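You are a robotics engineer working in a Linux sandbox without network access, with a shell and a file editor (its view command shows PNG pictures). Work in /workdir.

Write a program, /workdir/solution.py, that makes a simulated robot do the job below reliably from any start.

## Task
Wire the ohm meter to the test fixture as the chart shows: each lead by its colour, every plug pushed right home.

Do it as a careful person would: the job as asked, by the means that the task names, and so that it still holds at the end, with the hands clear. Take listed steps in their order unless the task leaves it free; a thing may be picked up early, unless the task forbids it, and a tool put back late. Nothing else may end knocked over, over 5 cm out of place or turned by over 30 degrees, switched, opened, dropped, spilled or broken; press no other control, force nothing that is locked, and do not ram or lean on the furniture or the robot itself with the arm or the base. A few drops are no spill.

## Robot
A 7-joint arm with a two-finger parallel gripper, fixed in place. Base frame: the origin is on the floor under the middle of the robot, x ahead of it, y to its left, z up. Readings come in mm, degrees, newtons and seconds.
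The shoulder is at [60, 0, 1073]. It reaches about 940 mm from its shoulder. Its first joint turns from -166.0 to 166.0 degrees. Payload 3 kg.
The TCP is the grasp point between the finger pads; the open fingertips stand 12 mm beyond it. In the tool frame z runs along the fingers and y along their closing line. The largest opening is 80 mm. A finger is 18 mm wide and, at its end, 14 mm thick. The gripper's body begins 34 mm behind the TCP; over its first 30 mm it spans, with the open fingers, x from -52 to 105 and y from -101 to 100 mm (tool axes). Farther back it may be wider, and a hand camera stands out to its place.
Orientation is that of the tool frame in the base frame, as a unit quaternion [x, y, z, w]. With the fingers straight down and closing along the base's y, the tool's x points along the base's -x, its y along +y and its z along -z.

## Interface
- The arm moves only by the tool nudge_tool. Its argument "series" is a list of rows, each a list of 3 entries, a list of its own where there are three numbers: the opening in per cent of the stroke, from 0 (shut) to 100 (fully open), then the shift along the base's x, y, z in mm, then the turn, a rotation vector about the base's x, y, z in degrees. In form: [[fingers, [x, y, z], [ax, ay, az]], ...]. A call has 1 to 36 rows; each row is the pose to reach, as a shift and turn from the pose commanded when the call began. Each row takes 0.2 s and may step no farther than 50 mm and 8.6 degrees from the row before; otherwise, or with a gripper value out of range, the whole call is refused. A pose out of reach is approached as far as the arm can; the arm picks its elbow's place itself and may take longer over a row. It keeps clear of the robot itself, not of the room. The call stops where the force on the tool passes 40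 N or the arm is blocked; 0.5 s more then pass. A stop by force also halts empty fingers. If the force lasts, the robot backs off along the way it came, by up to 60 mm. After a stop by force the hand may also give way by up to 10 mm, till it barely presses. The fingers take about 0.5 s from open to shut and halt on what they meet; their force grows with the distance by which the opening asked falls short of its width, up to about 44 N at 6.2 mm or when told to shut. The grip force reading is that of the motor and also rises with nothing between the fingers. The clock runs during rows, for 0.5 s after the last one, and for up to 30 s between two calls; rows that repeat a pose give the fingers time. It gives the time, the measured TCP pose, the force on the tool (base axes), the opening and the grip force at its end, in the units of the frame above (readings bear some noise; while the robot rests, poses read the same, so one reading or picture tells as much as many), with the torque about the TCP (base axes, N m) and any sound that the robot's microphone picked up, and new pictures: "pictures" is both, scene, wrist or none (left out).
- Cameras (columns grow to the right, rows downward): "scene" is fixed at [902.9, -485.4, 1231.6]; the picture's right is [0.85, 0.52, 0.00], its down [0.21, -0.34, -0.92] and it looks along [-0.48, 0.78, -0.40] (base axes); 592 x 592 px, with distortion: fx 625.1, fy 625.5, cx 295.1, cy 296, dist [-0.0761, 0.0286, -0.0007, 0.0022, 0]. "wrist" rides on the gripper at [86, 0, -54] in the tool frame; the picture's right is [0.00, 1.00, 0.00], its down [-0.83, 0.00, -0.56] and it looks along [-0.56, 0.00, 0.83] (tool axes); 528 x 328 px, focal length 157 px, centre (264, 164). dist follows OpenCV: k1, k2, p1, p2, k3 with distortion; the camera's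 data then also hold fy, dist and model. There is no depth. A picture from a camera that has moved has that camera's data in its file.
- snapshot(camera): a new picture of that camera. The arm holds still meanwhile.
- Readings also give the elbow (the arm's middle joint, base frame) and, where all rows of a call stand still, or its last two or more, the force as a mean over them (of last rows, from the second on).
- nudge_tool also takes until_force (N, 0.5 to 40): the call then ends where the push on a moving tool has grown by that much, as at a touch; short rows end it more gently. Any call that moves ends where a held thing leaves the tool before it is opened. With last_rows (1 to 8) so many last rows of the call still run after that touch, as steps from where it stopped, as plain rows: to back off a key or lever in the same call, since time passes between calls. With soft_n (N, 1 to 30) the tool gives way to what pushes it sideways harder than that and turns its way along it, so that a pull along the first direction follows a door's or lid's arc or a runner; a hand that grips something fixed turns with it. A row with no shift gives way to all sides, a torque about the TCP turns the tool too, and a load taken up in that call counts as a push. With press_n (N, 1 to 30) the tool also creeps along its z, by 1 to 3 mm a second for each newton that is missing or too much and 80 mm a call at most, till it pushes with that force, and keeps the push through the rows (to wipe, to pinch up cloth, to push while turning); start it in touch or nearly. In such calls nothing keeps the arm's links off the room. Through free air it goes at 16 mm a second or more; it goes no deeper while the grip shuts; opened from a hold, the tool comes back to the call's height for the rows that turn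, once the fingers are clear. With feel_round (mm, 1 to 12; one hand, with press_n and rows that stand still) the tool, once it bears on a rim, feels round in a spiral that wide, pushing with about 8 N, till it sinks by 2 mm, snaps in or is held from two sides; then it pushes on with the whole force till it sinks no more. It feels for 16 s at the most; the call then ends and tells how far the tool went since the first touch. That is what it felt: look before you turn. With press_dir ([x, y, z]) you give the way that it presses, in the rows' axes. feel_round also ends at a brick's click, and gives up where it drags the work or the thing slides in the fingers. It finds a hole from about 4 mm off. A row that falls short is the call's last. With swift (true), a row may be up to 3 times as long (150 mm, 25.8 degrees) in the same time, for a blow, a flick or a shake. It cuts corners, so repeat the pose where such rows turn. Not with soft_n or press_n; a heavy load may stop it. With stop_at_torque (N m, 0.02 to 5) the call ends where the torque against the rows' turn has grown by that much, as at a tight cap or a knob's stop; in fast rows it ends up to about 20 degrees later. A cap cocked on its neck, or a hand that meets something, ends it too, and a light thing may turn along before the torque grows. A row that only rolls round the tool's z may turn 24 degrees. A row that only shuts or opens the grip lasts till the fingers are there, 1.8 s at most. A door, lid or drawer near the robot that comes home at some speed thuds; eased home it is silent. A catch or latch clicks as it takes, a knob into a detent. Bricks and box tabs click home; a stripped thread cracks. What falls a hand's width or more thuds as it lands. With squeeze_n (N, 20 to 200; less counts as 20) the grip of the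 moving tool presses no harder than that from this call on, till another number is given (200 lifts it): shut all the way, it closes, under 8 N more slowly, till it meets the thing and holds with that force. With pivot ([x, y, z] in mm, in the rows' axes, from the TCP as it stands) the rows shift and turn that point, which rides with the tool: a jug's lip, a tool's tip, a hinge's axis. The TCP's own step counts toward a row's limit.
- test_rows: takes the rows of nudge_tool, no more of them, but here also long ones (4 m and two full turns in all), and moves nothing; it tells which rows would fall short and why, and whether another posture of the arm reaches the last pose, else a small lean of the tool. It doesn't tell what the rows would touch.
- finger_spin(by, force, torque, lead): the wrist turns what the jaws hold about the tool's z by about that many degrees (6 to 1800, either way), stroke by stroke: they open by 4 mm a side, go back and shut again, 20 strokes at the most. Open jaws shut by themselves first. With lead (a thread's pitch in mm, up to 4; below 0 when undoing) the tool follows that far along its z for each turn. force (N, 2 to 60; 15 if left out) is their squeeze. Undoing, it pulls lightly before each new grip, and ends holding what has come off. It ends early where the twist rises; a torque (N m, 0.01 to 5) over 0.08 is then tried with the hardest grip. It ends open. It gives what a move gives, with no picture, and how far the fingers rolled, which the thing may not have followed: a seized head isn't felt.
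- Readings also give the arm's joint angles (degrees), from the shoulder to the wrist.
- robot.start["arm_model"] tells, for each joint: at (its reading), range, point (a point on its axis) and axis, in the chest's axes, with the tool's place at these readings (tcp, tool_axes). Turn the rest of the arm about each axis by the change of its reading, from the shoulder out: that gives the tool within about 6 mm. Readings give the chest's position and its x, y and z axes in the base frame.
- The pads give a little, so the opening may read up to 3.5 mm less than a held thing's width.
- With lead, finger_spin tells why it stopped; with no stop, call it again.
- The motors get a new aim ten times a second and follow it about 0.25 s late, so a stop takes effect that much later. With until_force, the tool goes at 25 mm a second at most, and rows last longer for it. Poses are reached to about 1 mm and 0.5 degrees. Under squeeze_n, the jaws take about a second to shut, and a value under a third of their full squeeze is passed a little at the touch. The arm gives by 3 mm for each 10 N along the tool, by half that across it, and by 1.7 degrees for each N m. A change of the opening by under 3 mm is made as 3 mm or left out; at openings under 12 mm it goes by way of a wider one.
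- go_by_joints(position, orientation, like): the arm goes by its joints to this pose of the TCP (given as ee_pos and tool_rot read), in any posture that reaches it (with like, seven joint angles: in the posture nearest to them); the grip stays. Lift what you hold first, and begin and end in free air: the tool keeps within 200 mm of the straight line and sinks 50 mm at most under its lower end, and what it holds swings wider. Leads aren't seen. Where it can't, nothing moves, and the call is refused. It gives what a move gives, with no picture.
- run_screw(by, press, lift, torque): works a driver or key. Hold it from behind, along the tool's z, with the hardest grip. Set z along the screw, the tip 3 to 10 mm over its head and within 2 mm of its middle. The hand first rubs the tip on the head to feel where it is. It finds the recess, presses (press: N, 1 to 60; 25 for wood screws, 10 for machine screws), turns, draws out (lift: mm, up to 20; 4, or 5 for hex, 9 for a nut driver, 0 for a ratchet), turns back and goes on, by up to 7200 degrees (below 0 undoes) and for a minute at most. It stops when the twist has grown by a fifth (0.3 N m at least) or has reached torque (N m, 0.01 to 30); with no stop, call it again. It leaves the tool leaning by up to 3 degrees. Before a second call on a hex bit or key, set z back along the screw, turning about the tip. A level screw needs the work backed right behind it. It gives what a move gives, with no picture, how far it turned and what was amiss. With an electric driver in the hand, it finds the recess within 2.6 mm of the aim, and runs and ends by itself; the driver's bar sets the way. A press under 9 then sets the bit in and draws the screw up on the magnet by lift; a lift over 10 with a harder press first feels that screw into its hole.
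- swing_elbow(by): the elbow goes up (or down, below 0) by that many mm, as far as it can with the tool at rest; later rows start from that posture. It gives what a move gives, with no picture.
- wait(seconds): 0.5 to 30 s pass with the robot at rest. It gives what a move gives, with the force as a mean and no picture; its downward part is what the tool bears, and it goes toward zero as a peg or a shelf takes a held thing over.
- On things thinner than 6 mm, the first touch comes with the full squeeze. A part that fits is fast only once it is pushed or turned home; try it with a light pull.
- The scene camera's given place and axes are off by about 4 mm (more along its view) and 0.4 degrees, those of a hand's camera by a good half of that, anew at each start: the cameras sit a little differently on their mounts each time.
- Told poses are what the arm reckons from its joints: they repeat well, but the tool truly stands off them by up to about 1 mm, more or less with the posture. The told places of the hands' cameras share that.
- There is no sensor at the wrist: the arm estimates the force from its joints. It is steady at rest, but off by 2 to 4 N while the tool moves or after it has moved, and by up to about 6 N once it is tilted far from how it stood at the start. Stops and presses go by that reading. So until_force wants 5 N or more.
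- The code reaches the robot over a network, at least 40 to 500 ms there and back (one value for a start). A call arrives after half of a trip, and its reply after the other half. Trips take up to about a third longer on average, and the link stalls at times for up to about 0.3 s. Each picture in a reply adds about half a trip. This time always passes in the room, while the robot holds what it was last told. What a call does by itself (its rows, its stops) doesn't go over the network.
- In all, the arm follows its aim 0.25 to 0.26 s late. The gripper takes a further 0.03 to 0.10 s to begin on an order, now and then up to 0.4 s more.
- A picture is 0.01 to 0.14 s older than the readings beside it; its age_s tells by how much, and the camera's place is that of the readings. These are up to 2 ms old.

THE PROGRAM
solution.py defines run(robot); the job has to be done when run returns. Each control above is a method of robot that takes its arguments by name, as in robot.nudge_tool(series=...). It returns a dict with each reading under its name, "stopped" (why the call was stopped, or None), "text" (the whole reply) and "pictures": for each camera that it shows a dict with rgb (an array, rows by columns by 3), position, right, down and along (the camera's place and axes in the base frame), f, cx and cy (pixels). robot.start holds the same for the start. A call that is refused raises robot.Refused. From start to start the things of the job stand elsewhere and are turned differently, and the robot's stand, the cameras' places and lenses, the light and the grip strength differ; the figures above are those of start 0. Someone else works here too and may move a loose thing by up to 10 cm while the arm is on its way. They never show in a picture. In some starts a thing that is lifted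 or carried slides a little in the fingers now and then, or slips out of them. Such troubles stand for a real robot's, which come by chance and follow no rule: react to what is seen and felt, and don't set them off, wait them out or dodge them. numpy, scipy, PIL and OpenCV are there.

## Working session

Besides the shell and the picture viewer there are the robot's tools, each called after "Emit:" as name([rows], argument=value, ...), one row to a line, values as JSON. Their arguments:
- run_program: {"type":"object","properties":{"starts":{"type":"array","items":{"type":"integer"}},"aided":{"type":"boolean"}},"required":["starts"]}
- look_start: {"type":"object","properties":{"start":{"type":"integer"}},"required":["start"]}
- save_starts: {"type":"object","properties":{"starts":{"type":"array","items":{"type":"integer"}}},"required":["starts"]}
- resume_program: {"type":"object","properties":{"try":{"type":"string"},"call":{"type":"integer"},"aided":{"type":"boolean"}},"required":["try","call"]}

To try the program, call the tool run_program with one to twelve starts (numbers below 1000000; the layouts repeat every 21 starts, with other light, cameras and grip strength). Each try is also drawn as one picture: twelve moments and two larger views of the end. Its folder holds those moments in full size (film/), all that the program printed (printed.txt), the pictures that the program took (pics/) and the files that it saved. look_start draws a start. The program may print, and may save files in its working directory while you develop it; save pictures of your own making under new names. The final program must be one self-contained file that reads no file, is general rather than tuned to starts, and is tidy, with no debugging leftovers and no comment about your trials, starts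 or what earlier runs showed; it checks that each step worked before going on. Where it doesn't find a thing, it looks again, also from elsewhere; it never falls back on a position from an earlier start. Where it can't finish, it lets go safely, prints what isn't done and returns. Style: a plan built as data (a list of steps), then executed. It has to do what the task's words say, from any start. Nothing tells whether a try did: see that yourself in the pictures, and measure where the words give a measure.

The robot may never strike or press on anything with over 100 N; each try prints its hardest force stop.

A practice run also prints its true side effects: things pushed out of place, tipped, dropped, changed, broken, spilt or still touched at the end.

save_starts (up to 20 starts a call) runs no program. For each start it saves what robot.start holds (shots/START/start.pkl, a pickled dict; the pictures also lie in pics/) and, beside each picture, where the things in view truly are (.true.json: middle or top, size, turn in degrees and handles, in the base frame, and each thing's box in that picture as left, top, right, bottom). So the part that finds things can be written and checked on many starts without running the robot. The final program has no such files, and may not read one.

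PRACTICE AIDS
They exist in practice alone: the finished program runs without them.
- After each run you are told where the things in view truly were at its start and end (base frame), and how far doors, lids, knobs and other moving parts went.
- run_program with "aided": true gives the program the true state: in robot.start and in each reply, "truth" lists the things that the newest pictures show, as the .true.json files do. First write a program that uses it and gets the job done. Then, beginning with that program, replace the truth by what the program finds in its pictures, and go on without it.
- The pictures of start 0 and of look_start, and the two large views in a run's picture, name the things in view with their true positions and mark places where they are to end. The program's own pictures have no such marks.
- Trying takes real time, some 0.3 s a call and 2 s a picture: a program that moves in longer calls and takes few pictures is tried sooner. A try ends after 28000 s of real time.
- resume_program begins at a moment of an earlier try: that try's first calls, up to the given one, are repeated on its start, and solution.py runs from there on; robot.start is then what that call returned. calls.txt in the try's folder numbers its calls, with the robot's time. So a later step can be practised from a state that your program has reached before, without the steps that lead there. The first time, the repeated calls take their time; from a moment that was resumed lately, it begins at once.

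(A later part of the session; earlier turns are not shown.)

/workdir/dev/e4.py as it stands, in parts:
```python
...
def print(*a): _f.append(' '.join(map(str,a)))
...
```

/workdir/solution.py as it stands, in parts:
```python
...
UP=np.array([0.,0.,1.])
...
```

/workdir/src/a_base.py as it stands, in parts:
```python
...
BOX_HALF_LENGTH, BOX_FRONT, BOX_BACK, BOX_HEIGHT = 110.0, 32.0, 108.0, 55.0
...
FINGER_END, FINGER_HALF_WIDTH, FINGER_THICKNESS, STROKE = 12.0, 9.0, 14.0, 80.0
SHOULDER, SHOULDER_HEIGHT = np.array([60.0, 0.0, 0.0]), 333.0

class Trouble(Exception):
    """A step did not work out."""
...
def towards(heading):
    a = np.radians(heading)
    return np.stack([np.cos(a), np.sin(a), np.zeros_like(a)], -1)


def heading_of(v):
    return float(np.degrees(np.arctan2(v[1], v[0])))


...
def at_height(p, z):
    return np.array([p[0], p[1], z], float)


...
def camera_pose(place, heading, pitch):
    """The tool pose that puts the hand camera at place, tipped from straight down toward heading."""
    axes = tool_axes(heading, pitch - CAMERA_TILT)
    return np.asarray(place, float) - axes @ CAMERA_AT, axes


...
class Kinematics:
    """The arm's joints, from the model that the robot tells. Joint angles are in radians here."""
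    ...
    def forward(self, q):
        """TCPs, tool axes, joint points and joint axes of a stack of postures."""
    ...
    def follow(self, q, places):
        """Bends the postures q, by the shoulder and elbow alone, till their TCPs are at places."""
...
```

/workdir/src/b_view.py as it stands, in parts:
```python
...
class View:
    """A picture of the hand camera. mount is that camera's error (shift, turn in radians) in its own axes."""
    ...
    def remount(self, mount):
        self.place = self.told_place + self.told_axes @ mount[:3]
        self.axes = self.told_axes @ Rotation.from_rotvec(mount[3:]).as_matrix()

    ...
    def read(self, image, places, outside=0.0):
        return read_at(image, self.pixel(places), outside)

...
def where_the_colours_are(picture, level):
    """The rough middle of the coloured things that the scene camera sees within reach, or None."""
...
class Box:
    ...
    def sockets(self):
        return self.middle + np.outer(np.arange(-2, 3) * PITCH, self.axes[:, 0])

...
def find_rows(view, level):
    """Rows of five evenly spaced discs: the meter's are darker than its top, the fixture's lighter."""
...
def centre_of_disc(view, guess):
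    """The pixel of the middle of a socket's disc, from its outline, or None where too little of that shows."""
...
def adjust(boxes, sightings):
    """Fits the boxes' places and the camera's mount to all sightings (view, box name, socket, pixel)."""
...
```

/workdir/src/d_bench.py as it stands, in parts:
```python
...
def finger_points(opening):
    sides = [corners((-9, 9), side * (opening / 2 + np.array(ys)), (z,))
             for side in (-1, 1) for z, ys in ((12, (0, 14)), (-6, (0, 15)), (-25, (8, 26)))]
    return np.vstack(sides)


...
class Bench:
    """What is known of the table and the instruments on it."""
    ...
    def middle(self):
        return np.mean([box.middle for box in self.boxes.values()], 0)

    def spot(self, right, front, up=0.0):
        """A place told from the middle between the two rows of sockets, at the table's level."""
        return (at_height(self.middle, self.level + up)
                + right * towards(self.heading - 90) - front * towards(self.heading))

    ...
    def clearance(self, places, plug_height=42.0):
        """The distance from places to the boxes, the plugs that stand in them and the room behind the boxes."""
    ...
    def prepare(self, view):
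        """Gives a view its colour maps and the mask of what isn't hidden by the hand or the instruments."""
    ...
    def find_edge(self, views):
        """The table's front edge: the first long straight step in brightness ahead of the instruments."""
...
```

```bash
cd /workdir && cat src/b_view.py src/c_leads.py
```

```text
# ---------------------------------------------------------------- pictures

class Sheet:
    """A level grid of pixels in the room; its columns run along heading, its rows to the left of that."""

    def __init__(self, centre, heading, half_length, half_width, scale=1.0):
        self.centre, self.heading, self.scale = np.array(centre, float), heading, scale
        self.across, self.left = towards(heading), towards(heading + 90)
        self.middle = np.array([round(half_length * scale), round(half_width * scale)])
        self.shape = (2 * self.middle[1] + 1, 2 * self.middle[0] + 1)

    def place(self, pixel):
        offset = (np.asarray(pixel, float) - self.middle) / self.scale
        return self.centre + offset[..., :1] * self.across + offset[..., 1:] * self.left

    def pixel(self, place):
        offset = np.asarray(place, float) - self.centre
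        return np.stack([offset @ self.across, offset @ self.left], -1) * self.scale + self.middle

    def places(self):
        rows, columns = np.indices(self.shape)
        return self.place(np.stack([columns, rows], -1))


def read_at(image, pixels, outside=0.0):
    """The image's values at any array of (column, row) positions."""
    pixels = np.asarray(pixels, np.float32)
    grid = pixels if pixels.ndim == 3 else pixels.reshape(-1, 1, 2)
    parts = [cv2.remap(image, grid[i:i + 30000], None, cv2.INTER_LINEAR,
                       borderMode=cv2.BORDER_CONSTANT, borderValue=(outside,) * 4)
             for i in range(0, len(grid), 30000)]
    return np.concatenate(parts).reshape(pixels.shape[:-1] + image.shape[2:])


class View:
    """A picture of the hand camera. mount is that camera's error (shift, turn in radians) in its own axes."""

    def __init__(self, reply, mount):
        picture = reply["pictures"]["wrist"]
        self.rgb = np.asarray(picture["rgb"], np.float32) / 255
        self.focal, self.centre = picture["f"], np.array([picture["cx"], picture["cy"]]) - 0.5
        self.told_place = np.array(picture["position"], float)
        told = np.column_stack([picture["right"], picture["down"], picture["along"]])
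        self.told_axes = Rotation.from_matrix(told).as_matrix()
        self.tcp, self.tool = np.array(reply["ee_pos"], float), Rotation.from_quat(reply["tool_rot"]).as_matrix()
        self.remount(mount)
        self.open = self.past_the_hand(reply["width"])

    def remount(self, mount):
        self.place = self.told_place + self.told_axes @ mount[:3]
        self.axes = self.told_axes @ Rotation.from_rotvec(mount[3:]).as_matrix()

    def pixel(self, places):
        local = (np.asarray(places, float) - self.place) @ self.axes
        return np.clip(local[..., :2] / np.maximum(local[..., 2:], 1e-3) * self.focal + self.centre, -5e3, 5e3)

    def ray(self, pixels):
        flat = (np.asarray(pixels, float) - self.centre) / self.focal
        return np.concatenate([flat, np.ones_like(flat[..., :1])], -1) @ self.axes.T

    def on_level(self, pixels, z):
        ray = self.ray(pixels)
        return self.place + ray * (z - self.place[2]) / np.minimum(ray[..., 2:], -1e-3)

    def hull(self, places, grow=0):
        """The mask of the convex outline of some places."""
        mask = np.zeros(self.rgb.shape[:2], np.uint8)
        cv2.fillConvexPoly(mask, cv2.convexHull(np.round(self.pixel(places)).astype(np.int32)), 1)
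        return cv2.dilate(mask, np.ones((2 * grow + 1,) * 2, np.uint8)) > 0

    def past_the_hand(self, width):
        """1 where the picture shows the room, 0 where it shows the hand."""
        hidden = self.hull(self.tcp + corners((-20, 20), (-101, 101), (-34, -45)) @ self.tool.T, 5)
        for side in (-1, 1):
            tip = corners((-9, 9), side * (width / 2 + np.array([0, FINGER_THICKNESS])), (-7, FINGER_END))
            root = corners((-10, 10), side * (width / 2 + np.array([6, 27])), (-24, -40))
            hidden |= self.hull(self.tcp + np.vstack([tip, root]) @ self.tool.T, 3)
        return (~hidden).astype(np.float32)

    def read(self, image, places, outside=0.0):
        return read_at(image, self.pixel(places), outside)

    def shows(self, places):
        return self.read(self.open, places) > 0.99


def where_the_colours_are(picture, level):
    """The rough middle of the coloured things that the scene camera sees within reach, or None."""
    hsv = cv2.cvtColor(np.ascontiguousarray(picture["rgb"]), cv2.COLOR_RGB2HSV)
    rows, columns = np.nonzero((hsv[..., 1] > 110) & (hsv[..., 2] > 50))
    rays = (np.array(picture["along"]) + np.outer((columns - picture["cx"]) / picture["f"], picture["right"])
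            + np.outer((rows - picture["cy"]) / picture["f"], picture["down"]))
    rays = rays[rays[:, 2] < -0.05]
    places = np.array(picture["position"]) + rays * (level - picture["position"][2]) / rays[:, 2:]
    places = places[np.linalg.norm((places - SHOULDER)[:, :2], axis=1) < 900]
    return np.percentile(places, [3, 97], axis=0).mean(0) if len(places) > 100 else None


# ---------------------------------------------------------------- the instruments

class Box:
    """An instrument, placed by its middle socket; the sockets count from the left as seen from its front."""

    def __init__(self, middle, heading):
        self.middle, self.heading = np.array(middle, float), heading

    @property
    def axes(self):
        """Rightward along the row, backward, upward."""
        return np.column_stack([towards(self.heading), towards(self.heading + 90), UP])

    def sockets(self):
        return self.middle + np.outer(np.arange(-2, 3) * PITCH, self.axes[:, 0])

    def corners(self, grow=0.0):
        local = corners((-BOX_HALF_LENGTH - grow, BOX_HALF_LENGTH + grow), (-BOX_FRONT - grow, BOX_BACK + grow),
                        (-BOX_HEIGHT, grow))
        return self.middle + local @ self.axes.T

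    def distance(self, places):
        """How far places are from the case; below 0 inside it."""
        local = (places - self.middle) @ self.axes
        over = np.stack([abs(local[..., 0]) - BOX_HALF_LENGTH,
                         np.maximum(-BOX_FRONT - local[..., 1], local[..., 1] - BOX_BACK), local[..., 2]], -1)
        return np.linalg.norm(np.maximum(over, 0), axis=-1) + np.minimum(over.max(-1), 0)


def find_rows(view, level):
    """Rows of five evenly spaced discs: the meter's are darker than its top, the fixture's lighter."""
    sheet = Sheet(at_height(view.place + 150 * unit(at_height(view.place - SHOULDER, 0)), level), 0, 480, 480, 0.7)
    places = sheet.places()
    image = cv2.GaussianBlur(np.log(view.read(view.rgb, places) + 0.06), (0, 0), 0.8)
    grid = sheet.pixel(places)
    ring = towards(np.arange(0, 360, 30.0))[:, :2] * sheet.scale
    steps = np.array([read_at(image, grid + 6.5 * d) - read_at(image, grid + 15.5 * d) for d in ring])
    mean = steps.mean(0)
    contrast = np.einsum("kijc,ijc->kij", steps, mean / (np.linalg.norm(mean, axis=-1, keepdims=True) + 1e-6))
    score = np.sort(contrast, 0)[1:5].mean(0) * view.shows(places)
    rows, columns = np.nonzero((score == ndimage.maximum_filter(score, 9)) & (score > 0.25))
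    spots, strength, lighter = places[rows, columns], score[rows, columns], mean[rows, columns].min(-1) > 0
    found = {}
    for name, kind in (("meter", ~lighter), ("fixture", lighter)):
        points, best = spots[kind], 0.0
        for a, b in itertools.combinations(points, 2):
            span = np.linalg.norm(b - a) / (4 * PITCH)
            if not 0.8 < span < 1.25:
                continue
            gaps = np.linalg.norm(np.linspace(a, b, 5)[:, None] - points, axis=-1)
            total = strength[kind][gaps.argmin(1)].sum()
            askew = wrap(heading_of(b - a) + 90 - heading_of(a + b - 2 * SHOULDER))
            if gaps.min(1).max() < 4.5 and total > best and abs(abs(askew) - 90) > 35:
                middle = view.place + (points[gaps.argmin(1)].mean(0) - view.place) / span
                found[name], best = Box(middle, heading_of(b - a if abs(askew) < 90 else a - b)), total
    return found


def centre_of_disc(view, guess):
    """The pixel of the middle of a socket's disc, from its outline, or None where too little of that shows."""
    spokes, radii = towards(np.arange(0, 360, 7.5)), np.arange(6.5, 17.0, 0.25)
    image, centre = np.log(view.rgb + 0.1), np.array(guess, float)
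    for slack in (4.5, 2.5, 1.5):
        places = centre + spokes[:, None] * radii[:, None]
        profile = view.read(image, places)
        step = np.median(profile[:, :6].mean(1) - profile[:, -16:-8].mean(1), 0)
        if np.linalg.norm(step) < 0.15:
            return None
        slope = -ndimage.gaussian_filter1d(profile @ step / (step @ step), 2.5, axis=1, order=1)
        weight = np.clip(slope * (abs(radii - DISC_RADIUS) < slack + 1), 0, None)
        weight = np.clip(weight - 0.5 * weight.max(1, keepdims=True), 0, None)
        radius = weight @ radii / (weight.sum(1) + 1e-9)
        use = view.shows(places).all(1) & (slope.max(1) > 0.02)
        model = np.column_stack([spokes[:, :2], np.ones(len(spokes))])
        for limit in (2.5, 1.2, 0.8):
            if use.sum() < 0.6 * len(spokes):
                return None
            fit = np.linalg.lstsq(model[use], radius[use], rcond=None)[0]
            use &= abs(model @ fit - radius) < limit
        centre[:2] += fit[:2]
    return view.pixel(centre) if abs(fit[2] - DISC_RADIUS) < 1.5 and np.hypot(*fit[:2]) < 0.6 else None


def adjust(boxes, sightings):
    """Fits the boxes' places and the camera's mount to all sightings (view, box name, socket, pixel)."""
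    names, views = list(boxes), list({id(s[0]): s[0] for s in sightings}.values())
    which = np.array([views.index(s[0]) for s in sightings])
    box_of, number = np.array([names.index(s[1]) for s in sightings]), np.array([s[2] - 2 for s in sightings])
    flat = np.array([(s[3] - s[0].centre) / s[0].focal for s in sightings])
    told_place = np.array([s[0].told_place for s in sightings])
    told_axes = np.array([s[0].told_axes for s in sightings])
    first = np.concatenate([np.zeros(6)] + [[*boxes[n].middle, boxes[n].heading] for n in names]
                           + [np.zeros(3 * len(views))])
    split = 6 + 4 * len(names)

    def misses(x):
        poses, wobble = x[6:split].reshape(-1, 4)[box_of], x[split:].reshape(-1, 3)
        places = poses[:, :3] + towards(poses[:, 3]) * (PITCH * number)[:, None]
        local = np.einsum("ni,nij->nj", places - told_place - wobble[which], told_axes) - x[:3]
        local = local @ Rotation.from_rotvec(x[3:6]).as_matrix()
        return np.concatenate([(local[:, :2] / local[:, 2:] - flat).ravel() / 0.0012, x[:3] / 4, x[3:6] / 0.008,
                               wobble.ravel() / 0.5, (x[6:split] - first[6:split]) / 50])

    x = optimize.least_squares(misses, first, loss="soft_l1", f_scale=2.0, x_scale="jac", max_nfev=30).x
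    for name, pose in zip(names, x[6:split].reshape(-1, 4)):
        boxes[name].middle, boxes[name].heading = pose[:3], pose[3]
    return x[:6]


# ---------------------------------------------------------------- leads in pictures

HUES = {"red": (1.0, 0.68), "yellow": (46.0, 0.74), "green": (133.0, 0.55), "blue": (223.0, 0.61)}


def tints_of(view, grey):
    """For each lead's colour, how much of each pixel it covers. grey is the table's colour in this picture."""
    image = view.rgb / np.asarray(grey, np.float32)
    hue, bright = cv2.cvtColor(image, cv2.COLOR_RGB2HSV)[..., 0], image.max(-1)
    saturation = (bright - image.min(-1)) / np.maximum(bright, 0.3)
    tints = {colour: np.clip((saturation / full - 0.15) / 0.7, 0, 1) * np.clip((26 - abs(wrap(hue - own))) / 8, 0, 1)
             for colour, (own, full) in HUES.items()}
    around = np.minimum(cv2.morphologyEx(cv2.GaussianBlur(bright, (0, 0), 1), cv2.MORPH_CLOSE, np.ones((29, 29))), 1.2)
    dark = np.clip((0.82 - bright / np.maximum(around, 0.55)) / 0.36, 0, 1)
    tints["black"] = dark * np.clip((0.3 - saturation) / 0.12, 0, 1)
    return {colour: tint.astype(np.float32) for colour, tint in tints.items()}


class Plug:
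    """middle is that of the barrel, axis points toward the pin."""

    def __init__(self, colour, middle, axis, misfit=1.0):
        self.colour, self.middle, self.axis, self.misfit = colour, np.array(middle, float), unit(axis), misfit

    @property
    def heading(self):
        return heading_of(self.axis)

    @property
    def tip(self):
        return self.middle + (BARREL_HALF + PIN_LENGTH) * self.axis

    def moved(self, rotation, shift):
        return Plug(self.colour, rotation @ self.middle + shift, rotation @ self.axis, self.misfit)

    def depth_in_outline(self, view, pixels):
        """How many pixels deep these pixels lie in the outline of the barrel and its strain relief."""
        side = unit(np.cross(self.axis, self.middle - view.place))
        angles = np.radians(np.arange(0, 360, 15.0))
        ring = np.outer(np.cos(angles), side) + np.outer(np.sin(angles), np.cross(self.axis, side))
        ends = view.pixel(self.middle + np.outer([-BARREL_HALF, BARREL_HALF], self.axis))
        normals = towards(heading_of(ends[1] - ends[0]) + np.degrees(angles))[:, :2]
        along, depths = pixels @ normals.T, []
        for part in (((BARREL_HALF, BARREL_RADIUS), (-BARREL_HALF, BARREL_RADIUS)),
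                     ((-BARREL_HALF + 1, 3.8), (-BARREL_HALF - RELIEF_LENGTH - 4, CORD_RADIUS))):
            rims = np.vstack([self.middle + s * self.axis + radius * ring for s, radius in part])
            depths.append(((view.pixel(rims) @ normals.T).max(0) - along).min(1))
        return np.maximum(*depths)


def fit_plug(guess, views, pose_of, spread):
    """Fits pose_of(x), with x about 0 give or take spread, to the plug's colour in the views."""
    x = np.zeros(len(spread) + 1)
    for _ in range(2):
        plug, data = pose_of(x[:-1]), []
        for view in views:
            ends = plug.middle + np.outer([-BARREL_HALF - RELIEF_LENGTH + 6, BARREL_HALF], plug.axis)
            near = view.hull((ends[:, None] + 7.5 * corners((-1, 1), (-1, 1), (-1, 1))).reshape(-1, 3), 1)
            rows, columns = np.nonzero(near & view.usable)
            pixels = np.column_stack([columns, rows]).astype(float)
            others = sum(view.tints[c][rows, columns] for c in HUES if c != guess.colour)
            keep = (others < 0.25) & (plug.depth_in_outline(view, pixels) > -4) if len(rows) else rows > 0
            if keep.sum() > 60:
                data.append((view, pixels[keep], view.tints[guess.colour][rows, columns][keep]))
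        if not data:
            return Plug(guess.colour, guess.middle, guess.axis)

        def misses(x):
            trial = pose_of(x[:-1])
            cover = [np.clip(0.5 + (trial.depth_in_outline(v, p) + x[-1]) / 2.0, 0, 1) - t for v, p, t in data]
            return np.concatenate(cover + [0.3 * x[:-1] / spread, 0.3 * x[-1:] / 0.3])

        result = optimize.least_squares(misses, x, loss="soft_l1", f_scale=0.3, diff_step=None, max_nfev=15,
                                        jac=lambda x: slopes(misses, x))
        x = result.x
    plug = pose_of(x[:-1])
    plug.misfit = float(np.abs(result.fun[:-len(x)]).mean())
    return plug


def slopes(function, x, step=0.05):
    base = function(x)
    return np.column_stack([(function(x + d) - base) / step for d in step * np.eye(len(x))])


def fit_lying_plug(guess, views, free):
    """A plug that lies about level; free is how many mm it may be off the guessed height."""
    def pose_of(x):
        axis = towards(guess.heading + x[3]) + UP * np.tan(np.radians(x[4]))
        return Plug(guess.colour, guess.middle + x[:3], axis)
    return fit_plug(guess, views, pose_of, np.array([8.0, 8.0, free, 20.0, 2.0 * free]))


def barrel_shapes(colour, cover, sheet):
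    """Guesses at plugs in a level map of a colour: thick stretches with a cord at one end only, the best first."""
    def patch(along, across):
        return corners(along, across, (0,))

    parts = [(patch((-10, -5, 0, 5, 10), (-3.5,)), 1), (patch((-10, -5, 0, 5, 10), (3.5,)), 1),
             (patch((-9, 0, 9), (-11, 11)), -0.5), (patch((22, 26, 30), (-4, 4)), -0.6),
             (patch((-21, -25, -30), (0,)), 0.3), (patch((-27, -31), (-7, 7)), -0.2)]
    headings = np.arange(0, 360, 6.0)
    frames = np.stack([towards(headings), towards(headings + 90), np.tile(UP, (len(headings), 1))], 1)
    thick = cv2.GaussianBlur(cover, (0, 0), 4 * sheet.scale)
    rows, columns = np.nonzero((thick == ndimage.maximum_filter(thick, int(15 * sheet.scale))) & (thick > 0.5))
    found = []
    for i in np.argsort(-thick[rows, columns])[:14]:
        middles = sheet.place([columns[i], rows[i]]) + corners(np.arange(-12, 13, 2), np.arange(-12, 13, 2), (0,))
        means = [read_at(cover, sheet.pixel(middles[:, None, None] + (points @ frames)[None])).mean(-1) * weight
                 for points, weight in parts]
        score = np.minimum(means[0], means[1]) + sum(means[2:])
        m, h = np.unravel_index(score.argmax(), score.shape)
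        found.append((score[m, h], Plug(colour, middles[m], towards(headings[h]))))
    guesses = []
    for score, plug in sorted(found, key=lambda f: -f[0]):
        if score > 0.6 and all(np.linalg.norm(plug.middle - other.middle) > 11 for other in guesses):
            guesses.append(plug)
    return guesses
```

```bash
cd /workdir && cat src/d_bench.py src/e_arm.py; cat dev/e4.py
```

```text
# ---------------------------------------------------------------- the bench

def hand_points():
    """Points on the hand's body, on the block and the camera at its sides, and on the wrist."""
    body = [(side * x, y, z) for z, x in ((-34, 19), (-48, 23), (-64, 26), (-84, 30), (-104, 32))
            for side in (-1, 0, 1) for y in np.linspace(-102, 102, 21)]
    camera = [(x, y, z) for x, z in ((97, -46), (75, -60), (110, -67), (89, -81), (60, -86)) for y in (-14, 0, 14)]
    wrist = [(*(52 * towards(a)[:2]), z) for a in np.arange(0, 360, 45.0) for z in (-110, -150, -200)]
    return np.vstack([body, corners((-52, -38), (-14, 0, 14), (-44, -64, -84)), camera, wrist])


def finger_points(opening):
    sides = [corners((-9, 9), side * (opening / 2 + np.array(ys)), (z,))
             for side in (-1, 1) for z, ys in ((12, (0, 14)), (-6, (0, 15)), (-25, (8, 26)))]
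    return np.vstack(sides)


HAND = hand_points()


class Bench:
    """What is known of the table and the instruments on it."""

    def __init__(self, boxes):
        self.boxes, self.seated = boxes, {}
        self.grey, self.edge, self.inward = None, None, None
        self.felt_level = None

    @property
    def level(self):
        if self.felt_level is not None:
            return self.felt_level
        return float(np.mean([box.middle[2] for box in self.boxes.values()])) - BOX_HEIGHT

    @property
    def heading(self):
        """From the front of the bench toward its back."""
        return self.boxes["meter"].heading + 90 if self.inward is None else heading_of(self.inward)

    @property
    def middle(self):
        return np.mean([box.middle for box in self.boxes.values()], 0)

    def spot(self, right, front, up=0.0):
        """A place told from the middle between the two rows of sockets, at the table's level."""
        return (at_height(self.middle, self.level + up)
                + right * towards(self.heading - 90) - front * towards(self.heading))

    def socket(self, name):
        return self.boxes[name[0]].sockets()[name[1]]

    def inside_edge(self, places):
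        return (places - self.edge) @ self.inward

    def from_boxes(self, places):
        return np.minimum.reduce([box.distance(places) for box in self.boxes.values()])

    def clearance(self, places, plug_height=42.0):
        """The distance from places to the boxes, the plugs that stand in them and the room behind the boxes."""
        gaps = [self.from_boxes(places)]
        for name in self.seated:
            offset = places - self.socket(name)
            gaps.append(np.hypot(np.linalg.norm(offset[..., :2], axis=-1),
                                 np.maximum(offset[..., 2] - plug_height, 0)) - BARREL_RADIUS)
        local = (places - self.boxes["fixture"].middle) @ self.boxes["fixture"].axes
        gaps.append(np.maximum.reduce([abs(local[..., 0]) - 60, 35 - local[..., 1], local[..., 2] - 24]))
        offset = places - self.spot(0, -BOX_BACK)
        gaps.append(np.maximum(-offset @ towards(self.heading), abs(offset @ towards(self.heading - 90)) - 300))
        return np.minimum.reduce(gaps)

    def prepare(self, view):
        """Gives a view its colour maps and the mask of what isn't hidden by the hand or the instruments."""
        hidden = np.zeros(view.open.shape, bool)
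        for name, box in self.boxes.items():
            tops = [self.socket(s) + UP * 45 for s in self.seated if s[0] == name]
            outline = np.vstack([box.corners(1.5)] + tops)
            if ((outline - view.place) @ view.axes[:, 2]).max() > 10:
                hidden |= view.hull(clipped(outline, view), 1)
        view.usable = (view.open > 0) & ~hidden
        view.table = view.usable.astype(np.float32)
        places = Sheet(self.spot(0, 110), self.heading - 90, 450, 70, 0.15).places().reshape(-1, 3)
        places = places[view.read(view.table, places) > 0.99]
        if len(places) > 60:
            self.grey = np.median(view.read(view.rgb, places), 0)
        view.tints = tints_of(view, self.grey)
        return view

    def find_edge(self, views):
        """The table's front edge: the first long straight step in brightness ahead of the instruments."""
        best = 0.0
        for heading in self.boxes["meter"].heading + np.arange(-20, 20.1, 0.5):
            sheet = Sheet(self.spot(0, 290), heading, 400, 190, 0.5)
            places, steps = sheet.places()[:, ::4], []
            for view in views:
                bright = np.log(view.read(view.rgb, places).mean(-1) + 0.05)
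                shown = view.read(view.table, places) > 0.99
                steps.append(np.where(shown[4:] & shown[:-4], bright[4:] - bright[:-4], np.nan))
            steps = np.hstack(steps)
            steps[np.isfinite(steps).mean(1) < 0.3] = 0
            profile = ndimage.gaussian_filter1d(abs(np.nanmedian(steps, 1)), 1)
            if profile.max() > best:
                best, peaks = profile.max(), profile == ndimage.maximum_filter1d(profile, 5)
                row = np.nonzero(peaks & (profile > 0.5 * best))[0].max() + 2
                edge = sheet.place([sheet.middle[0], row]), sheet.left
        if best < 0.04:
            return False
        self.edge, self.inward = edge
        return True

    def cover(self, view, colour, places):
        return view.read(view.tints[colour] * view.table, places)

    def find_plugs(self, colour, views, centre=None, reach=None):
        """The plugs of a colour that lie on the table, the clearest first."""
        sheet = (Sheet(self.spot(0, 130, BARREL_RADIUS), self.heading - 90, 620, 260) if centre is None
                 else Sheet(at_height(centre, self.level + BARREL_RADIUS), 0, reach, reach))
        places, plugs = sheet.places(), []
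        on_table = self.inside_edge(places) > -20
        distances = np.array([np.linalg.norm(places - view.place, axis=-1) for view in views])
        for view, distance in zip(views, distances):
            cover = self.cover(view, colour, places) * on_table * (distance < 1.5 * distances.min(0))
            for guess in barrel_shapes(colour, cover.astype(np.float32), sheet)[:4]:
                if all(np.linalg.norm(guess.middle - other.middle) > 11 for other in plugs):
                    nearest = min(np.linalg.norm(guess.middle - v.place) for v in views)
                    close = [v for v in views if np.linalg.norm(guess.middle - v.place) < 1.5 * nearest]
                    plug = fit_lying_plug(guess, close, 3.0 if len(close) > 1 else 0.3)
                    if plug.misfit < 0.25 and all(np.linalg.norm(plug.middle - o.middle) > 11 for o in plugs):
                        plugs.append(plug)
        return sorted(plugs, key=lambda plug: plug.misfit)


def clipped(places, view):
    """Points that span the part of the convex body places which lies ahead of the camera."""
    depth = (places - view.place) @ view.axes[:, 2] - 10
    cuts = [places[a] + (places[b] - places[a]) * depth[a] / (depth[a] - depth[b])
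            for a in np.nonzero(depth > 0)[0] for b in np.nonzero(depth <= 0)[0]]
    return np.vstack([places[depth > 0]] + cuts)


# ---------------------------------------------------------------- the arm

class Arm:
    """Moves in absolute poses, and keeps the newest readings."""

    def __init__(self, robot):
        self.robot, self.reply = robot, robot.start
        self.kinematics = Kinematics(robot.start)
        self.opening, self.mount = STROKE, np.zeros(6)

    @property
    def place(self):
        return np.array(self.reply["ee_pos"], float)

    @property
    def tool(self):
        return Rotation.from_quat(self.reply["tool_rot"]).as_matrix()

    @property
    def joints(self):
        return np.radians(self.reply["joint angles"])

    @property
    def force(self):
        return np.array(self.reply["contact_force"], float)

    @property
    def width(self):
        return self.reply["width"]

    def nudge(self, poses, **options):
        place, tool, grip = self.place, self.tool, 100.0 * self.opening / STROKE
        rows = [[grip, (p - place).tolist(), Rotation.from_matrix(r @ tool.T).as_rotvec(degrees=True).tolist()]
                for p, r in poses]
        self.reply = self.robot.nudge_tool(series=rows, **options)
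        return self.reply["stopped"]

    def stay(self, rows=1, **options):
        return self.nudge([(self.place, self.tool)] * rows, **options)

    def set_fingers(self, opening):
        self.opening = opening
        self.stay(2)

    def line(self, place, tool=None, step=25.0, **options):
        """Goes straight to a pose, step mm a row. Gives why it was stopped, or None."""
        start, first = self.place, self.tool
        twist = Rotation.from_matrix((first if tool is None else tool) @ first.T).as_rotvec()
        count = int(max(np.linalg.norm(place - start) / step, np.degrees(np.linalg.norm(twist)) / 6)) + 1
        poses = [(start + (place - start) * s, Rotation.from_rotvec(twist * s).as_matrix() @ first)
                 for s in np.arange(1, count + 1) / count]
        for i in range(0, count, 34):
            stopped = self.nudge(poses[i:i + 34], **options)
            if stopped:
                return stopped
        return None

    def by_joints(self, place, tool, joints):
        self.reply = self.robot.go_by_joints(position=[float(v) for v in place], like=np.degrees(joints).tolist(),
                                             orientation=Rotation.from_matrix(tool).as_quat().tolist())
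        return self.reply["stopped"]

    def look(self):
        self.stay(pictures="wrist")
        return View(self.reply, self.mount)


import pickle
_f=[]
def print(*a): _f.append(' '.join(map(str,a)))
def travel(arm,place,tool,floor=740):
    K=arm.kinematics; q0=arm.joints; c=K.postures(place,tool,q0,floor); q1=c[0][1]
    n=int(max(np.degrees(abs(q1-q0).max())/30,np.linalg.norm(place-arm.place)/150))+1
    s=(np.arange(1,n+1)/n)[:,None]
    Q=K.follow(q0+(q1-q0)*s,arm.place+(place-arm.place)*s); P,R,_,_=K.forward(Q); P[-1],R[-1]=place,tool
    for p,r,q in zip(P,R,Q):
        t=arm.reply['time']; st=arm.by_joints(p,r,q); print('  seg %.1f s'%(arm.reply['time']-t),st,np.degrees(arm.joints-q).round())
def run(robot):
    arm=Arm(robot); log=[]
    def look(pl,h,pi):
        travel(arm,*camera_pose(pl,h,pi)); v=arm.look(); log.append(arm.reply); return v
    c=where_the_colours_are(robot.start['pictures']['scene'],770); az=heading_of(c-SHOULDER)
    v=look(at_height(SHOULDER+450*towards(az),1090),az,25)
    B=find_rows(v,795); print({k:(b.middle.round(),round(b.heading)) for k,b in B.items()})
    if len(B)==2:
        m,f=B['meter'],B['fixture']; n=m.heading+90; mid=(m.middle+f.middle)/2
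        look(m.middle-towards(n)*20+UP*170,n,0)
        look(f.middle-towards(n)*20+UP*170,n,0)
        look(mid-towards(n)*20+UP*220,n,55)
        look(mid-towards(n)*150+UP*100,n,70)
        look(mid-towards(n)*130+UP*230-towards(n-90)*120,n,0)
        look(mid-towards(n)*130+UP*230+towards(n-90)*200,n,0)
        look(mid-towards(n)*60+UP*230,n+90,10)
    open('dbg.txt','w').write('\n'.join(_f))
    pickle.dump(log,open('log.pkl','wb'))
```

```bash
cd /workdir && cat dev/util.py dev/sheet.py dev/e5.py; ls runs/006_start1 runs/006_start1/pics; cat shots/0/pics/000_scene.true.json | head -120
```

```text
import pickle,numpy as np,cv2
from scipy.spatial.transform import Rotation as Rot
def proj(p,P):
    P=np.asarray(P,float)-p['position']; x=P@p['right']; y=P@p['down']; z=P@p['along']
    x=x/z;y=y/z
    if 'dist' in p:
        k1,k2,p1,p2,k3=p['dist']; r2=x*x+y*y; g=1+k1*r2+k2*r2*r2+k3*r2**3
        x,y=x*g+2*p1*x*y+p2*(r2+2*x*x), y*g+p1*(r2+2*y*y)+2*p2*x*y
    return np.stack([p['cx']+p['f']*x,p['cy']+p.get('fy',p['f'])*y],-1)
def rect(p,c,yaw,w,h,k):
    u=np.array([np.cos(np.radians(yaw)),np.sin(np.radians(yaw)),0]); v=np.cross([0,0,1],u)
    X,Y=np.meshgrid(np.arange(-w*k,w*k)/k,-np.arange(-h*k,h*k)/k)
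    U=proj(p,np.array(c)+X[...,None]*u+Y[...,None]*v).astype(np.float32)-0.5
    return cv2.remap(p['rgb'],U[...,0],U[...,1],cv2.INTER_CUBIC)
def grid(im,k,step):
    im=im.copy(); H,W=im.shape[:2]
    for x in range(W//2%int(step*k),W,int(step*k)): im[::4,x]=(255,0,255) if x!=W//2 else (0,255,255)
    for y in range(H//2%int(step*k),H,int(step*k)): im[y,::4]=(255,0,255) if y!=H//2 else (0,255,255)
    return im
import sys,glob
from PIL import Image,ImageDraw
run=sorted(glob.glob(f'/workdir/runs/{sys.argv[1]}*'))[-1]
ids=[int(x) for x in sys.argv[2].split(',')]
crop=tuple(int(x) for x in sys.argv[3].split(',')) if len(sys.argv)>3 else (150,130,550,530)
cols=min(len(ids),3); rows=(len(ids)+cols-1)//cols
W=Image.new('RGB',(528*cols,(328+528)*rows))
for n,i in enumerate(ids):
    x,y=528*(n%cols),856*(n//cols)
    for f in glob.glob(f'{run}/pics/{i:03d}_wrist.png'): W.paste(Image.open(f),(x,y))
    for f in glob.glob(f'{run}/pics/{i:03d}_scene.png'): W.paste(Image.open(f).crop(crop).resize((528,528),Image.LANCZOS),(x,y+328))
    ImageDraw.Draw(W).text((x+4,y+4),str(i),fill=(255,0,255))
W.save('/workdir/view/a.png')
def run(robot):
    a=Arm(robot); a.grip=0; R=a.R
    def sh(tag):
        l=a.last; t=[t for t in l['truth'] if t['name']=='yellow plug' and t['centre'][2]>780][0]
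        print(tag,'z %.1f'%a.p[2],'dxy',(a.p-home)[:2].round(1),'F',l['contact_force'],l.get('mean force'),'M',l['moment'],t['centre'],t['tilt'],l.get('heard'),l.get('the tool went since the first touch'),(l['stopped'] or '')[:60],l['time'])
    home=np.array([376.0,538.6,810.2]); n=hdir(45); u=hdir(-45)
    for off in (n*1.5,n*2.5,-n*2.5,u*2.5,n*4):
        top=home+off+UP*23
        a.go([(top,R)]); a.go([(top,R)])
        a.go([(top-UP*14,R)],step=1.5,until_force=7,pictures='wrist'); sh('try %s'%off.round(1))
        if off is not None and np.linalg.norm(off)>3.5:
            a.still(n=3,press_n=12,press_dir=[0,0,-1],feel_round=6,pictures='wrist'); sh('feel')
        else: a.go([(a.p+UP*16,R)])
    for k in range(8):
        a.go([(a.p-UP*3,R)],step=0.75,until_force=30,pictures='wrist'); sh('push')
        if a.last.get('heard'): break
    for k in range(6):
        a.go([(a.p+UP*1.5,R)],step=0.75,pictures='wrist'); sh('pull')
runs/006_start1:
calls.txt
dbg.txt
film
film.png
log.pkl
pics
printed.txt
solution.py

runs/006_start1/pics:
000_scene.json
000_scene.png
000_wrist.json
000_wrist.png
003_wrist.json
003_wrist.png
008_wrist.json
008_wrist.png
012_wrist.json
012_wrist.png
017_wrist.json
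017_wrist.png
023_wrist.json
023_wrist.png
028_wrist.json
028_wrist.png
032_wrist.json
032_wrist.png
036_wrist.json
036_wrist.png
{"time_s": 0.0, "things": [{"name": "red lead", "centre": [237.0, 451.0, 742.0], "corners": [[347.0, 395.0, 746.0], [359.0, 433.0, 746.0], [144.0, 499.0, 742.0], [135.0, 466.0, 742.0]], "top_z": 746.0, "box": [216, 271, 299, 309]}, {"name": "red plug", "centre": [384.0, 425.0, 746.0], "size": [12.0, 12.0, 58.0], "yaw": -96.0, "tilt": 90, "foot_top_z": [740.0, 752.0], "box": [298, 301, 321, 314]}, {"name": "red plug", "centre": [372.0, 387.0, 746.0], "size": [12.0, 12.0, 58.0], "yaw": -102.0, "tilt": 90, "foot_top_z": [740.0, 752.0], "box": [282, 307, 304, 319]}, {"name": "yellow lead", "centre": [526.0, 103.0, 742.0], "corners": [[589.0, 15.0, 742.0], [610.0, 41.0, 742.0], [455.0, 204.0, 746.0], [427.0, 176.0, 746.0]], "top_z": 746.0, "box": [250, 370, 316, 476]}, {"name": "yellow plug", "centre": [408.0, 195.0, 746.0], "size": [12.0, 12.0, 58.0], "yaw": -150.0, "tilt": 90, "foot_top_z": [740.0, 752.0], "box": [243, 355, 254, 375]}, {"name": "yellow plug", "centre": [437.0, 223.0, 746.0], "size": [12.0, 12.0, 58.0], "yaw": -146.0, "tilt": 90, "foot_top_z": [740.0, 752.0], "box": [268, 352, 280, 372]}, {"name": "blue lead", "centre": [719.0, 187.0, 742.0], "corners": [[695.0, 66.0, 746.0], [769.0, 286.0, 742.0], [741.0, 294.0, 742.0], [658.0, 80.0, 746.0]], "top_z": 746.0, "box": [363, 397, 501, 477]}, {"name": "blue plug", "centre": [686.0, 40.0, 746.0], "size": [12.0, 12.0, 58.0], "yaw": 176.0, "tilt": 90, "foot_top_z": [740.0, 752.0], "box": [350, 473, 389, 498]}, {"name": "blue plug", "centre": [648.0, 54.0, 746.0], "size": [12.0, 12.0, 58.0], "yaw": -144.0, "tilt": 90, "foot_top_z": [740.0, 752.0], "box": [327, 456, 365, 479]}, {"name": "black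 lead", "centre": [214.0, 353.0, 738.0], "corners": [[321.0, 291.0, 746.0], [334.0, 328.0, 746.0], [120.0, 402.0, 734.0], [111.0, 383.0, 722.0]], "top_z": 746.0, "box": [181, 286, 257, 327]}, {"name": "black plug", "centre": [359.0, 319.0, 746.0], "size": [12.0, 12.0, 58.0], "yaw": 70.0, "tilt": 90, "foot_top_z": [738.0, 754.0], "box": [256, 319, 278, 333]}, {"name": "black plug", "centre": [346.0, 282.0, 746.0], "size": [12.0, 12.0, 58.0], "yaw": 70.0, "tilt": 90, "foot_top_z": [738.0, 754.0], "box": [237, 325, 258, 340]}, {"name": "green lead", "centre": [578.0, 228.0, 742.0], "corners": [[658.0, 158.0, 742.0], [674.0, 181.0, 742.0], [488.0, 311.0, 746.0], [466.0, 278.0, 746.0]], "top_z": 746.0, "box": [308, 346, 408, 431]}, {"name": "green plug", "centre": [443.0, 292.0, 746.0], "size": [12.0, 12.0, 58.0], "yaw": -139.0, "tilt": 90, "foot_top_z": [740.0, 752.0], "box": [292, 336, 310, 354]}, {"name": "green plug", "centre": [465.0, 326.0, 746.0], "size": [12.0, 12.0, 58.0], "yaw": 79.0, "tilt": 90, "foot_top_z": [740.0, 752.0], "box": [313, 332, 332, 349]}, {"name": "test fixture", "centre": [627.0, 360.0, 777.0], "size": [220.0, 140.0, 75.0], "yaw": -57.0, "tilt": 0, "foot_top_z": [740.0, 815.0], "box": [369, 299, 489, 396]}]}
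```

View /workdir/start0/pics/000_scene.png

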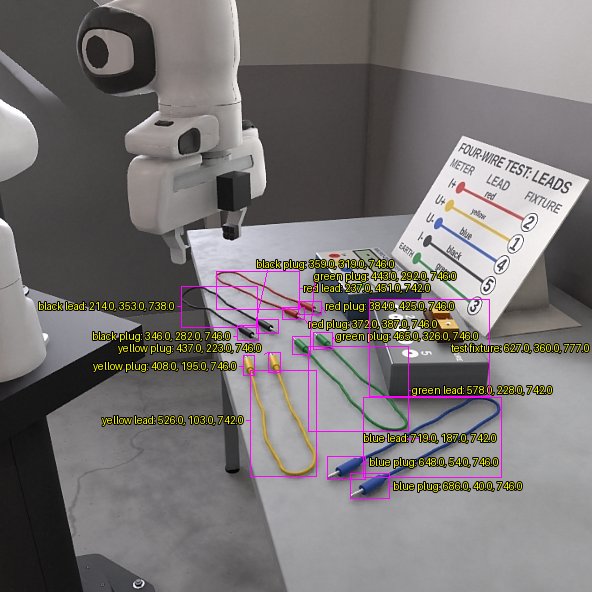

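```bash
cd /workdir && cat > src/e_arm.py <<'EOF'
# ---------------------------------------------------------------- the arm

class Arm:
    """Moves in absolute poses, and keeps the newest readings."""

    def __init__(self, robot):
        self.robot, self.reply = robot, robot.start
        self.kinematics = Kinematics(robot.start)
        self.opening, self.mount = STROKE, np.zeros(6)

    @property
    def place(self):
        return np.array(self.reply["ee_pos"], float)

    @property
    def tool(self):
        return Rotation.from_quat(self.reply["tool_rot"]).as_matrix()

    @property
    def joints(self):
        return np.radians(self.reply["joint angles"])

    @property
    def force(self):
        return np.array(self.reply["contact_force"], float)

    @property
    def width(self):
        return self.reply["width"]

    def nudge(self, poses, **options):
        place, tool, grip = self.place, self.tool, 100.0 * self.opening / STROKE
        rows = [[grip, (p - place).tolist(), Rotation.from_matrix(r @ tool.T).as_rotvec(degrees=True).tolist()]
                for p, r in poses]
        self.reply = self.robot.nudge_tool(series=rows, **options)
        return self.reply["stopped"]

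    def stay(self, rows=1, **options):
        return self.nudge([(self.place, self.tool)] * rows, **options)

    def set_fingers(self, opening):
        if opening != self.opening:
            self.opening = opening
            self.stay(2)

    def line(self, place, tool=None, step=25.0, **options):
        """Goes straight to a pose, step mm a row. Gives why it was stopped, or None."""
        start, first = self.place, self.tool
        twist = Rotation.from_matrix((first if tool is None else tool) @ first.T).as_rotvec()
        count = int(max(np.linalg.norm(place - start) / step, np.degrees(np.linalg.norm(twist)) / 6)) + 1
        poses = [(start + (place - start) * s, Rotation.from_rotvec(twist * s).as_matrix() @ first)
                 for s in np.arange(1, count + 1) / count]
        for i in range(0, count, 34):
            stopped = self.nudge(poses[i:i + 34], **options)
            if stopped:
                return stopped
        return None

    def route(self, goal, places, gap):
        """Postures from here to goal whose TCP keeps to the line through places, or arches over it if it must."""
        start, places = self.joints, np.vstack([self.place, places])
        along = np.concatenate([[0], np.cumsum(np.linalg.norm(np.diff(places, axis=0), axis=1) + 1e-6)])
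        legs = int(max(np.degrees(abs(goal - start).max()) / 32, along[-1] / 110)) + 1
        for arch in (0, 40, 90, 160):
            s = np.linspace(0, 1, 4 * max(legs, 3 if arch else 1) + 1)
            line = np.column_stack([np.interp(s * along[-1], along, c) for c in places.T])
            line += np.outer(np.sin(np.pi * s) ** 0.7, UP) * arch * (s < 1)[:, None]
            stops = self.kinematics.follow((start + np.outer(s, goal - start))[::4], line[::4])
            stops[0], stops[-1] = start, goal
            gaps = gap(np.column_stack([np.interp(s, s[::4], joint) for joint in stops.T]))
            if gaps.min() >= min(20, gaps[0] - 2, gaps[-1] - 2):
                return stops[1:]
        return None

    def travel(self, place, tool, goals, gap, vias=()):
        """Goes by the joints to the first of the postures goals that has a free route. False if none has."""
        for goal in goals:
            stops = self.route(goal, [*vias, place], gap)
            if stops is None:
                continue
            places, tools = self.kinematics.forward(stops)[:2]
            places[-1], tools[-1] = place, tool
            try:
                for p, r, q in zip(places, tools, stops):
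                    self.reply = self.robot.go_by_joints(position=p.tolist(), like=np.degrees(q).tolist(),
                                                         orientation=Rotation.from_matrix(r).as_quat().tolist())
                    if self.reply["stopped"]:
                        raise Trouble("the arm was stopped on its way: " + self.reply["stopped"])
            except self.robot.Refused as why:
                note("refused", why)  # dbg
                vias = ()
                continue
            return True
        return False

    def look(self):
        self.stay(pictures="wrist")
        keep(self.reply)  # dbg
        return View(self.reply, self.mount)


EOF
cat > dev/dbg.py <<'EOF'

import pickle, time
_lines, _log = [], []
def note(*a):
    _lines.append(' '.join((np.array2string(np.asarray(x), precision=1, suppress_small=True, separator=',') if isinstance(x, np.ndarray) else ('%.2f' % x if isinstance(x, float) else str(x))) for x in a))
def keep(reply):
    _log.append(reply)
class Spy:
    def __init__(self, robot):
        self._r, self.calls, self.start, self.Refused = robot, 0, robot.start, robot.Refused
        self.last = robot.start
    def __getattr__(self, name):
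        f = getattr(self._r, name)
        def g(**k):
            r = f(**k); self.calls += 1; self.last = r
            if r.get('stopped') or r.get('heard'):
                note('   [%d t=%.0f]' % (self.calls, r['time']), name, (r.get('stopped') or '')[:110], r.get('heard') or '', np.array(r['contact_force']))
            return r
        return g
_run = run
def run(robot):
    global SPY
    SPY = Spy(robot)
    try:
        _run(SPY)
    except Exception:
        import traceback
        note(traceback.format_exc()); print(traceback.format_exc()[-600:])
    finally:
        note('end: calls', SPY.calls, 'time', SPY.last['time'], 'cpu', time.process_time())
        open('dbg.txt', 'w').write('\n'.join(_lines) + '\n')
        pickle.dump([robot.start] + _log, open('log.pkl', 'wb'))
EOF
cat > dev/build.py <<'EOF'
"""build.py [final] [extra files]: concatenates src into solution.py"""
import sys,glob,re
final='final' in sys.argv[1:]
extra=[a for a in sys.argv[1:] if a!='final']
text=''.join(open(f).read() for f in sorted(glob.glob('/workdir/src/*.py'))+extra)
if final: text=''.join(l for l in text.splitlines(True) if not l.rstrip().endswith('# dbg')).rstrip()+'\n'
else: text+=open('/workdir/dev/dbg.py').read()
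compile(text,'solution.py','exec')
open('/workdir/solution.py','w').write(text)
print(len(text.splitlines()),'lines')
EOF
python3 - <<'EOF'
import pickle,numpy as np
s=pickle.load(open('/workdir/shots/0/start.pkl','rb'))
print(s['arm_model']); print(s.keys())
l=pickle.load(open('/workdir/runs/006_start1/log.pkl','rb'))
print(l[0].keys()); print([ (t['name'],list(t)) for t in l[0]['truth'] if 'plug' not in t['name'] and 'lead' not in t['name']])
print([t for t in l[0]['truth'] if 'plug' not in t['name'] and 'lead' not in t['name']])
EOF
```

```text
{'at': [7.3, -19.32, 0.26, 150.91, 0.09, 48.4, 7.44], 'range': [[-164.0, 164.0], [-99.0, 99.0], [-164.0, 164.0], [6.0, 174.0], [-164.0, 164.0], [-33.0, 179.0], [-209.0, 119.0]], 'point': [[60.0, 0.0, 0.0], [60.0, 0.0, 0.0], [-43.7, -13.3, 298.2], [33.4, -3.0, 325.5], [372.5, 41.6, 132.3], [372.5, 41.6, 132.3], [459.8, 53.0, 25.4]], 'axis': [[0.0, 0.0, 1.0], [-0.1271, 0.9919, 0.0], [-0.3282, -0.042, 0.9437], [-0.1313, 0.9913, -0.0015], [0.7416, 0.0972, -0.6637], [-0.1302, 0.9915, -0.0003], [0.0003, -0.0002, -1.0]], 'slides': [False, False, False, False, False, False, False], 'tcp': [459.8, 53.0, -74.6], 'tool_axes': [[-1.0, -0.0007, -0.0003], [-0.0007, 1.0, -0.0002], [0.0003, -0.0002, -1.0]]}
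dict_keys(['stopped', 'text', 'time', 'ee_pos', 'tool_rot', 'contact_force', 'moment', 'width', 'grip_force', 'joint angles', 'elbow', 'chest position', 'chest axes', 'pictures', 'arm_model'])
dict_keys(['stopped', 'text', 'time', 'ee_pos', 'tool_rot', 'contact_force', 'mean force', 'moment', 'width', 'grip_force', 'joint angles', 'elbow', "joints allow a turn about the tool's z of", 'chest position', 'chest axes', 'truth', 'pictures'])
[('test fixture', ['name', 'centre', 'size', 'yaw', 'tilt', 'foot_top_z'])]
[{'name': 'test fixture', 'centre': [555.0, 398.0, 777.0], 'size': [220.0, 140.0, 75.0], 'yaw': -46.0, 'tilt': 0, 'foot_top_z': [740.0, 815.0]}]
```

```bash
cd /workdir && python3 - <<'EOF'
import pickle,numpy as np,json
for i in range(21):
    s=pickle.load(open(f'/workdir/shots/{i}/start.pkl','rb'))
    t=json.load(open(f'/workdir/shots/{i}/pics/000_scene.true.json'))['things']
    f=[x for x in t if x['name']=='test fixture']
    print(i,s['chest position'],s['ee_pos'],f and (f[0]['centre'],f[0]['yaw']))
EOF
cat > src/f_look.py <<'EOF'
# ---------------------------------------------------------------- looking

class Scout:
    """Takes the arm round the bench and finds out where things are."""

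    def __init__(self, robot):
        self.arm = Arm(robot)
        self.bench = None
        self.floor = robot.start["chest position"][2] - SHOULDER_HEIGHT
        self.sightings = []
        self.carried = np.zeros((0, 3))

    def gaps(self, joints):
        """For each posture, how far the hand, what it carries and the wrist keep from everything."""
        tcp, tool, points, _ = self.arm.kinematics.forward(joints)
        shape = np.vstack([HAND, finger_points(self.arm.opening), self.carried])
        places = np.concatenate([tcp[:, None] + shape @ tool.transpose(0, 2, 1), points[:, 5:]], 1)
        radius = np.concatenate([np.zeros(len(shape)), [WRIST_RADIUS] * 2])
        if self.bench is None:
            return (places[..., 2] - radius).min(1) - self.floor - 150
        return (np.minimum(self.bench.clearance(places), places[..., 2] - self.bench.level - 12) - radius).min(1)

    def postures(self, place, tool, near=None):
        return self.arm.kinematics.postures(place, tool, self.arm.joints if near is None else near, self.floor)

    def go(self, place, tool, vias=(), goals=None):
        goals = [q for _, q in self.postures(place, tool)[:3]] if goals is None else goals
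        goals = [q for q in goals if self.gaps(q[None])[0] > 3]
        return self.arm.travel(place, tool, goals, self.gaps, vias)

    def look_at(self, target, distance, heading, pitches):
        """A view of target from the first of these pitches that the arm can take, or None."""
        for pitch in pitches:
            back = UP * np.cos(np.radians(pitch)) - towards(heading) * np.sin(np.radians(pitch))
            if self.go(*camera_pose(target + distance * back, heading, pitch)):
                return self.arm.look()
        return None

    def find_boxes(self):
        aim = where_the_colours_are(self.arm.robot.start["pictures"]["scene"], self.floor + 30)
        azimuth, boxes = 0.0 if aim is None else heading_of(aim - SHOULDER), {}
        for swing, reach in ((0, 620), (15, 520), (-20, 700), (45, 600), (-45, 600), (90, 600), (-90, 600)):
            target = at_height(SHOULDER + reach * towards(azimuth + swing), self.floor + BOX_HEIGHT)
            view = self.look_at(target, 350, azimuth + swing, (34, 44))
            boxes = {**(find_rows(view, self.floor + BOX_HEIGHT) if view else {}), **boxes}
            if len(boxes) == 2:
                return boxes
        raise Trouble("the meter and the fixture were not both found")

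    def sight(self, view, name):
        """The sockets of a box that a view shows clearly, as sightings."""
        found = [(view, name, i, centre_of_disc(view, socket))
                 for i, socket in enumerate(self.bench.boxes[name].sockets()) if (name, i) not in self.bench.seated]
        return [sighting for sighting in found if sighting[3] is not None]

    def measure(self, view, names):
        """Adds a view to the fit of the boxes' places and the camera's mount. Gives the sockets seen of each."""
        counts = []
        for name in names:
            seen = self.sight(view, name)
            if len(seen) < 3 and name in (rows := find_rows(view, self.bench.boxes[name].middle[2])):
                self.bench.boxes[name] = rows[name]
                seen = self.sight(view, name)
            self.sightings += seen
            counts.append(len(seen))
        if self.sightings:
            self.arm.mount = adjust(self.bench.boxes, self.sightings)
            view.remount(self.arm.mount)
        return counts

    def survey(self):
        """Finds the instruments and the table's edge."""
        self.arm.set_fingers(FINGERS_AJAR)
        self.bench = bench = Bench(self.find_boxes())
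        for name in bench.boxes:
            for distance, pitches in ((170, (12, 24, 36)), (165, (58, 50))):
                view = self.look_at(bench.boxes[name].middle, distance, bench.heading, pitches)
                counts = view and self.measure(view, [name])
                note("survey", name, counts, bench.boxes[name].middle, bench.boxes[name].heading)  # dbg
            if sum(s[1] == name for s in self.sightings) < 4:
                raise Trouble(f"the {name}'s sockets could not be measured")
        note("mount", self.arm.mount[:3], np.degrees(self.arm.mount[3:]) * 10)  # dbg
        views = [self.table_view(right) for right in (280, 0, -280)]
        if not bench.find_edge([view for view in views if view]):
            raise Trouble("the table's edge was not found")
        return views

    def table_view(self, right):
        view = self.look_at(self.bench.spot(right, 120), 250, self.bench.heading, (20, 30, 42))
        return view and self.bench.prepare(view)


EOF
python3 - <<'EOF'
import re
p='/workdir/src/a_base.py'; t=open(p).read()
t=t.replace("SHOULDER, SHOULDER_HEIGHT = np.array([60.0, 0.0, 0.0]), 333.0","FINGERS_AJAR = 24.0\nSHOULDER, SHOULDER_HEIGHT, WRIST_RADIUS = np.array([60.0, 0.0, 0.0]), 333.0, 75.0")
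open(p,'w').write(t)
EOF
cat > dev/r_survey.py <<'EOF'
def run(robot):
    s=Scout(robot); s.survey()
    b=s.bench
    s.look_at(b.spot(0,-150,110),250,b.heading,(55,62))
EOF
python3 dev/build.py dev/r_survey.py
```

```text
0 [-0.1, -0.1, 1073.3] [459.7, 53.0, 998.5] ([627.0, 360.0, 777.0], -57.0)
1 [-0.1, 0.0, 1072.9] [438.1, 276.1, 1003.1] ([555.0, 398.0, 777.0], -46.0)
2 [-0.0, -0.1, 1072.9] [242.0, 413.0, 1043.7] []
3 [-0.0, 0.0, 1072.9] [479.5, 73.7, 1102.6] []
4 [0.0, 0.1, 1073.0] [397.2, 278.3, 1075.5] ([595.0, 419.0, 777.0], -42.0)
5 [0.1, 0.0, 1073.0] [431.6, 176.5, 1006.6] ([487.0, 529.0, 777.0], -50.0)
6 [-0.1, -0.0, 1073.1] [376.7, 9.6, 1105.9] []
7 [-0.1, -0.1, 1073.2] [124.6, 482.5, 1097.0] []
8 [-0.1, -0.1, 1072.9] [173.4, 510.4, 1022.1] []
9 [-0.3, 0.1, 1072.8] [378.8, 52.7, 1104.5] []
10 [0.1, 0.1, 1073.2] [405.6, 325.9, 1058.6] ([591.0, 563.0, 777.0], -45.0)
11 [0.1, 0.0, 1073.0] [479.2, 75.9, 1093.7] []
12 [-0.2, 0.0, 1072.9] [428.6, 304.6, 1003.4] ([580.0, 530.0, 777.0], -50.0)
13 [-0.2, 0.1, 1073.0] [46.6, 555.4, 1100.1] []
14 [-0.2, 0.1, 1073.0] [24.9, 420.9, 1101.4] []
15 [-0.1, -0.0, 1073.0] [-26.2, 386.2, 1080.8] []
16 [0.0, -0.1, 1073.0] [476.0, 93.8, 1022.9] ([585.0, 416.0, 777.0], -38.0)
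17 [-0.1, 0.0, 1073.0] [147.7, 393.8, 1007.4] []
18 [0.0, -0.1, 1073.0] [353.3, 332.4, 1097.2] ([553.0, 452.0, 777.0], -43.0)
19 [0.1, 0.1, 1073.2] [413.7, 252.6, 1041.5] ([546.0, 427.0, 777.0], -50.0)
20 [0.1, -0.1, 1072.9] [412.1, 371.4, 1003.5] ([582.0, 405.0, 777.0], -42.0)
850 lines
```

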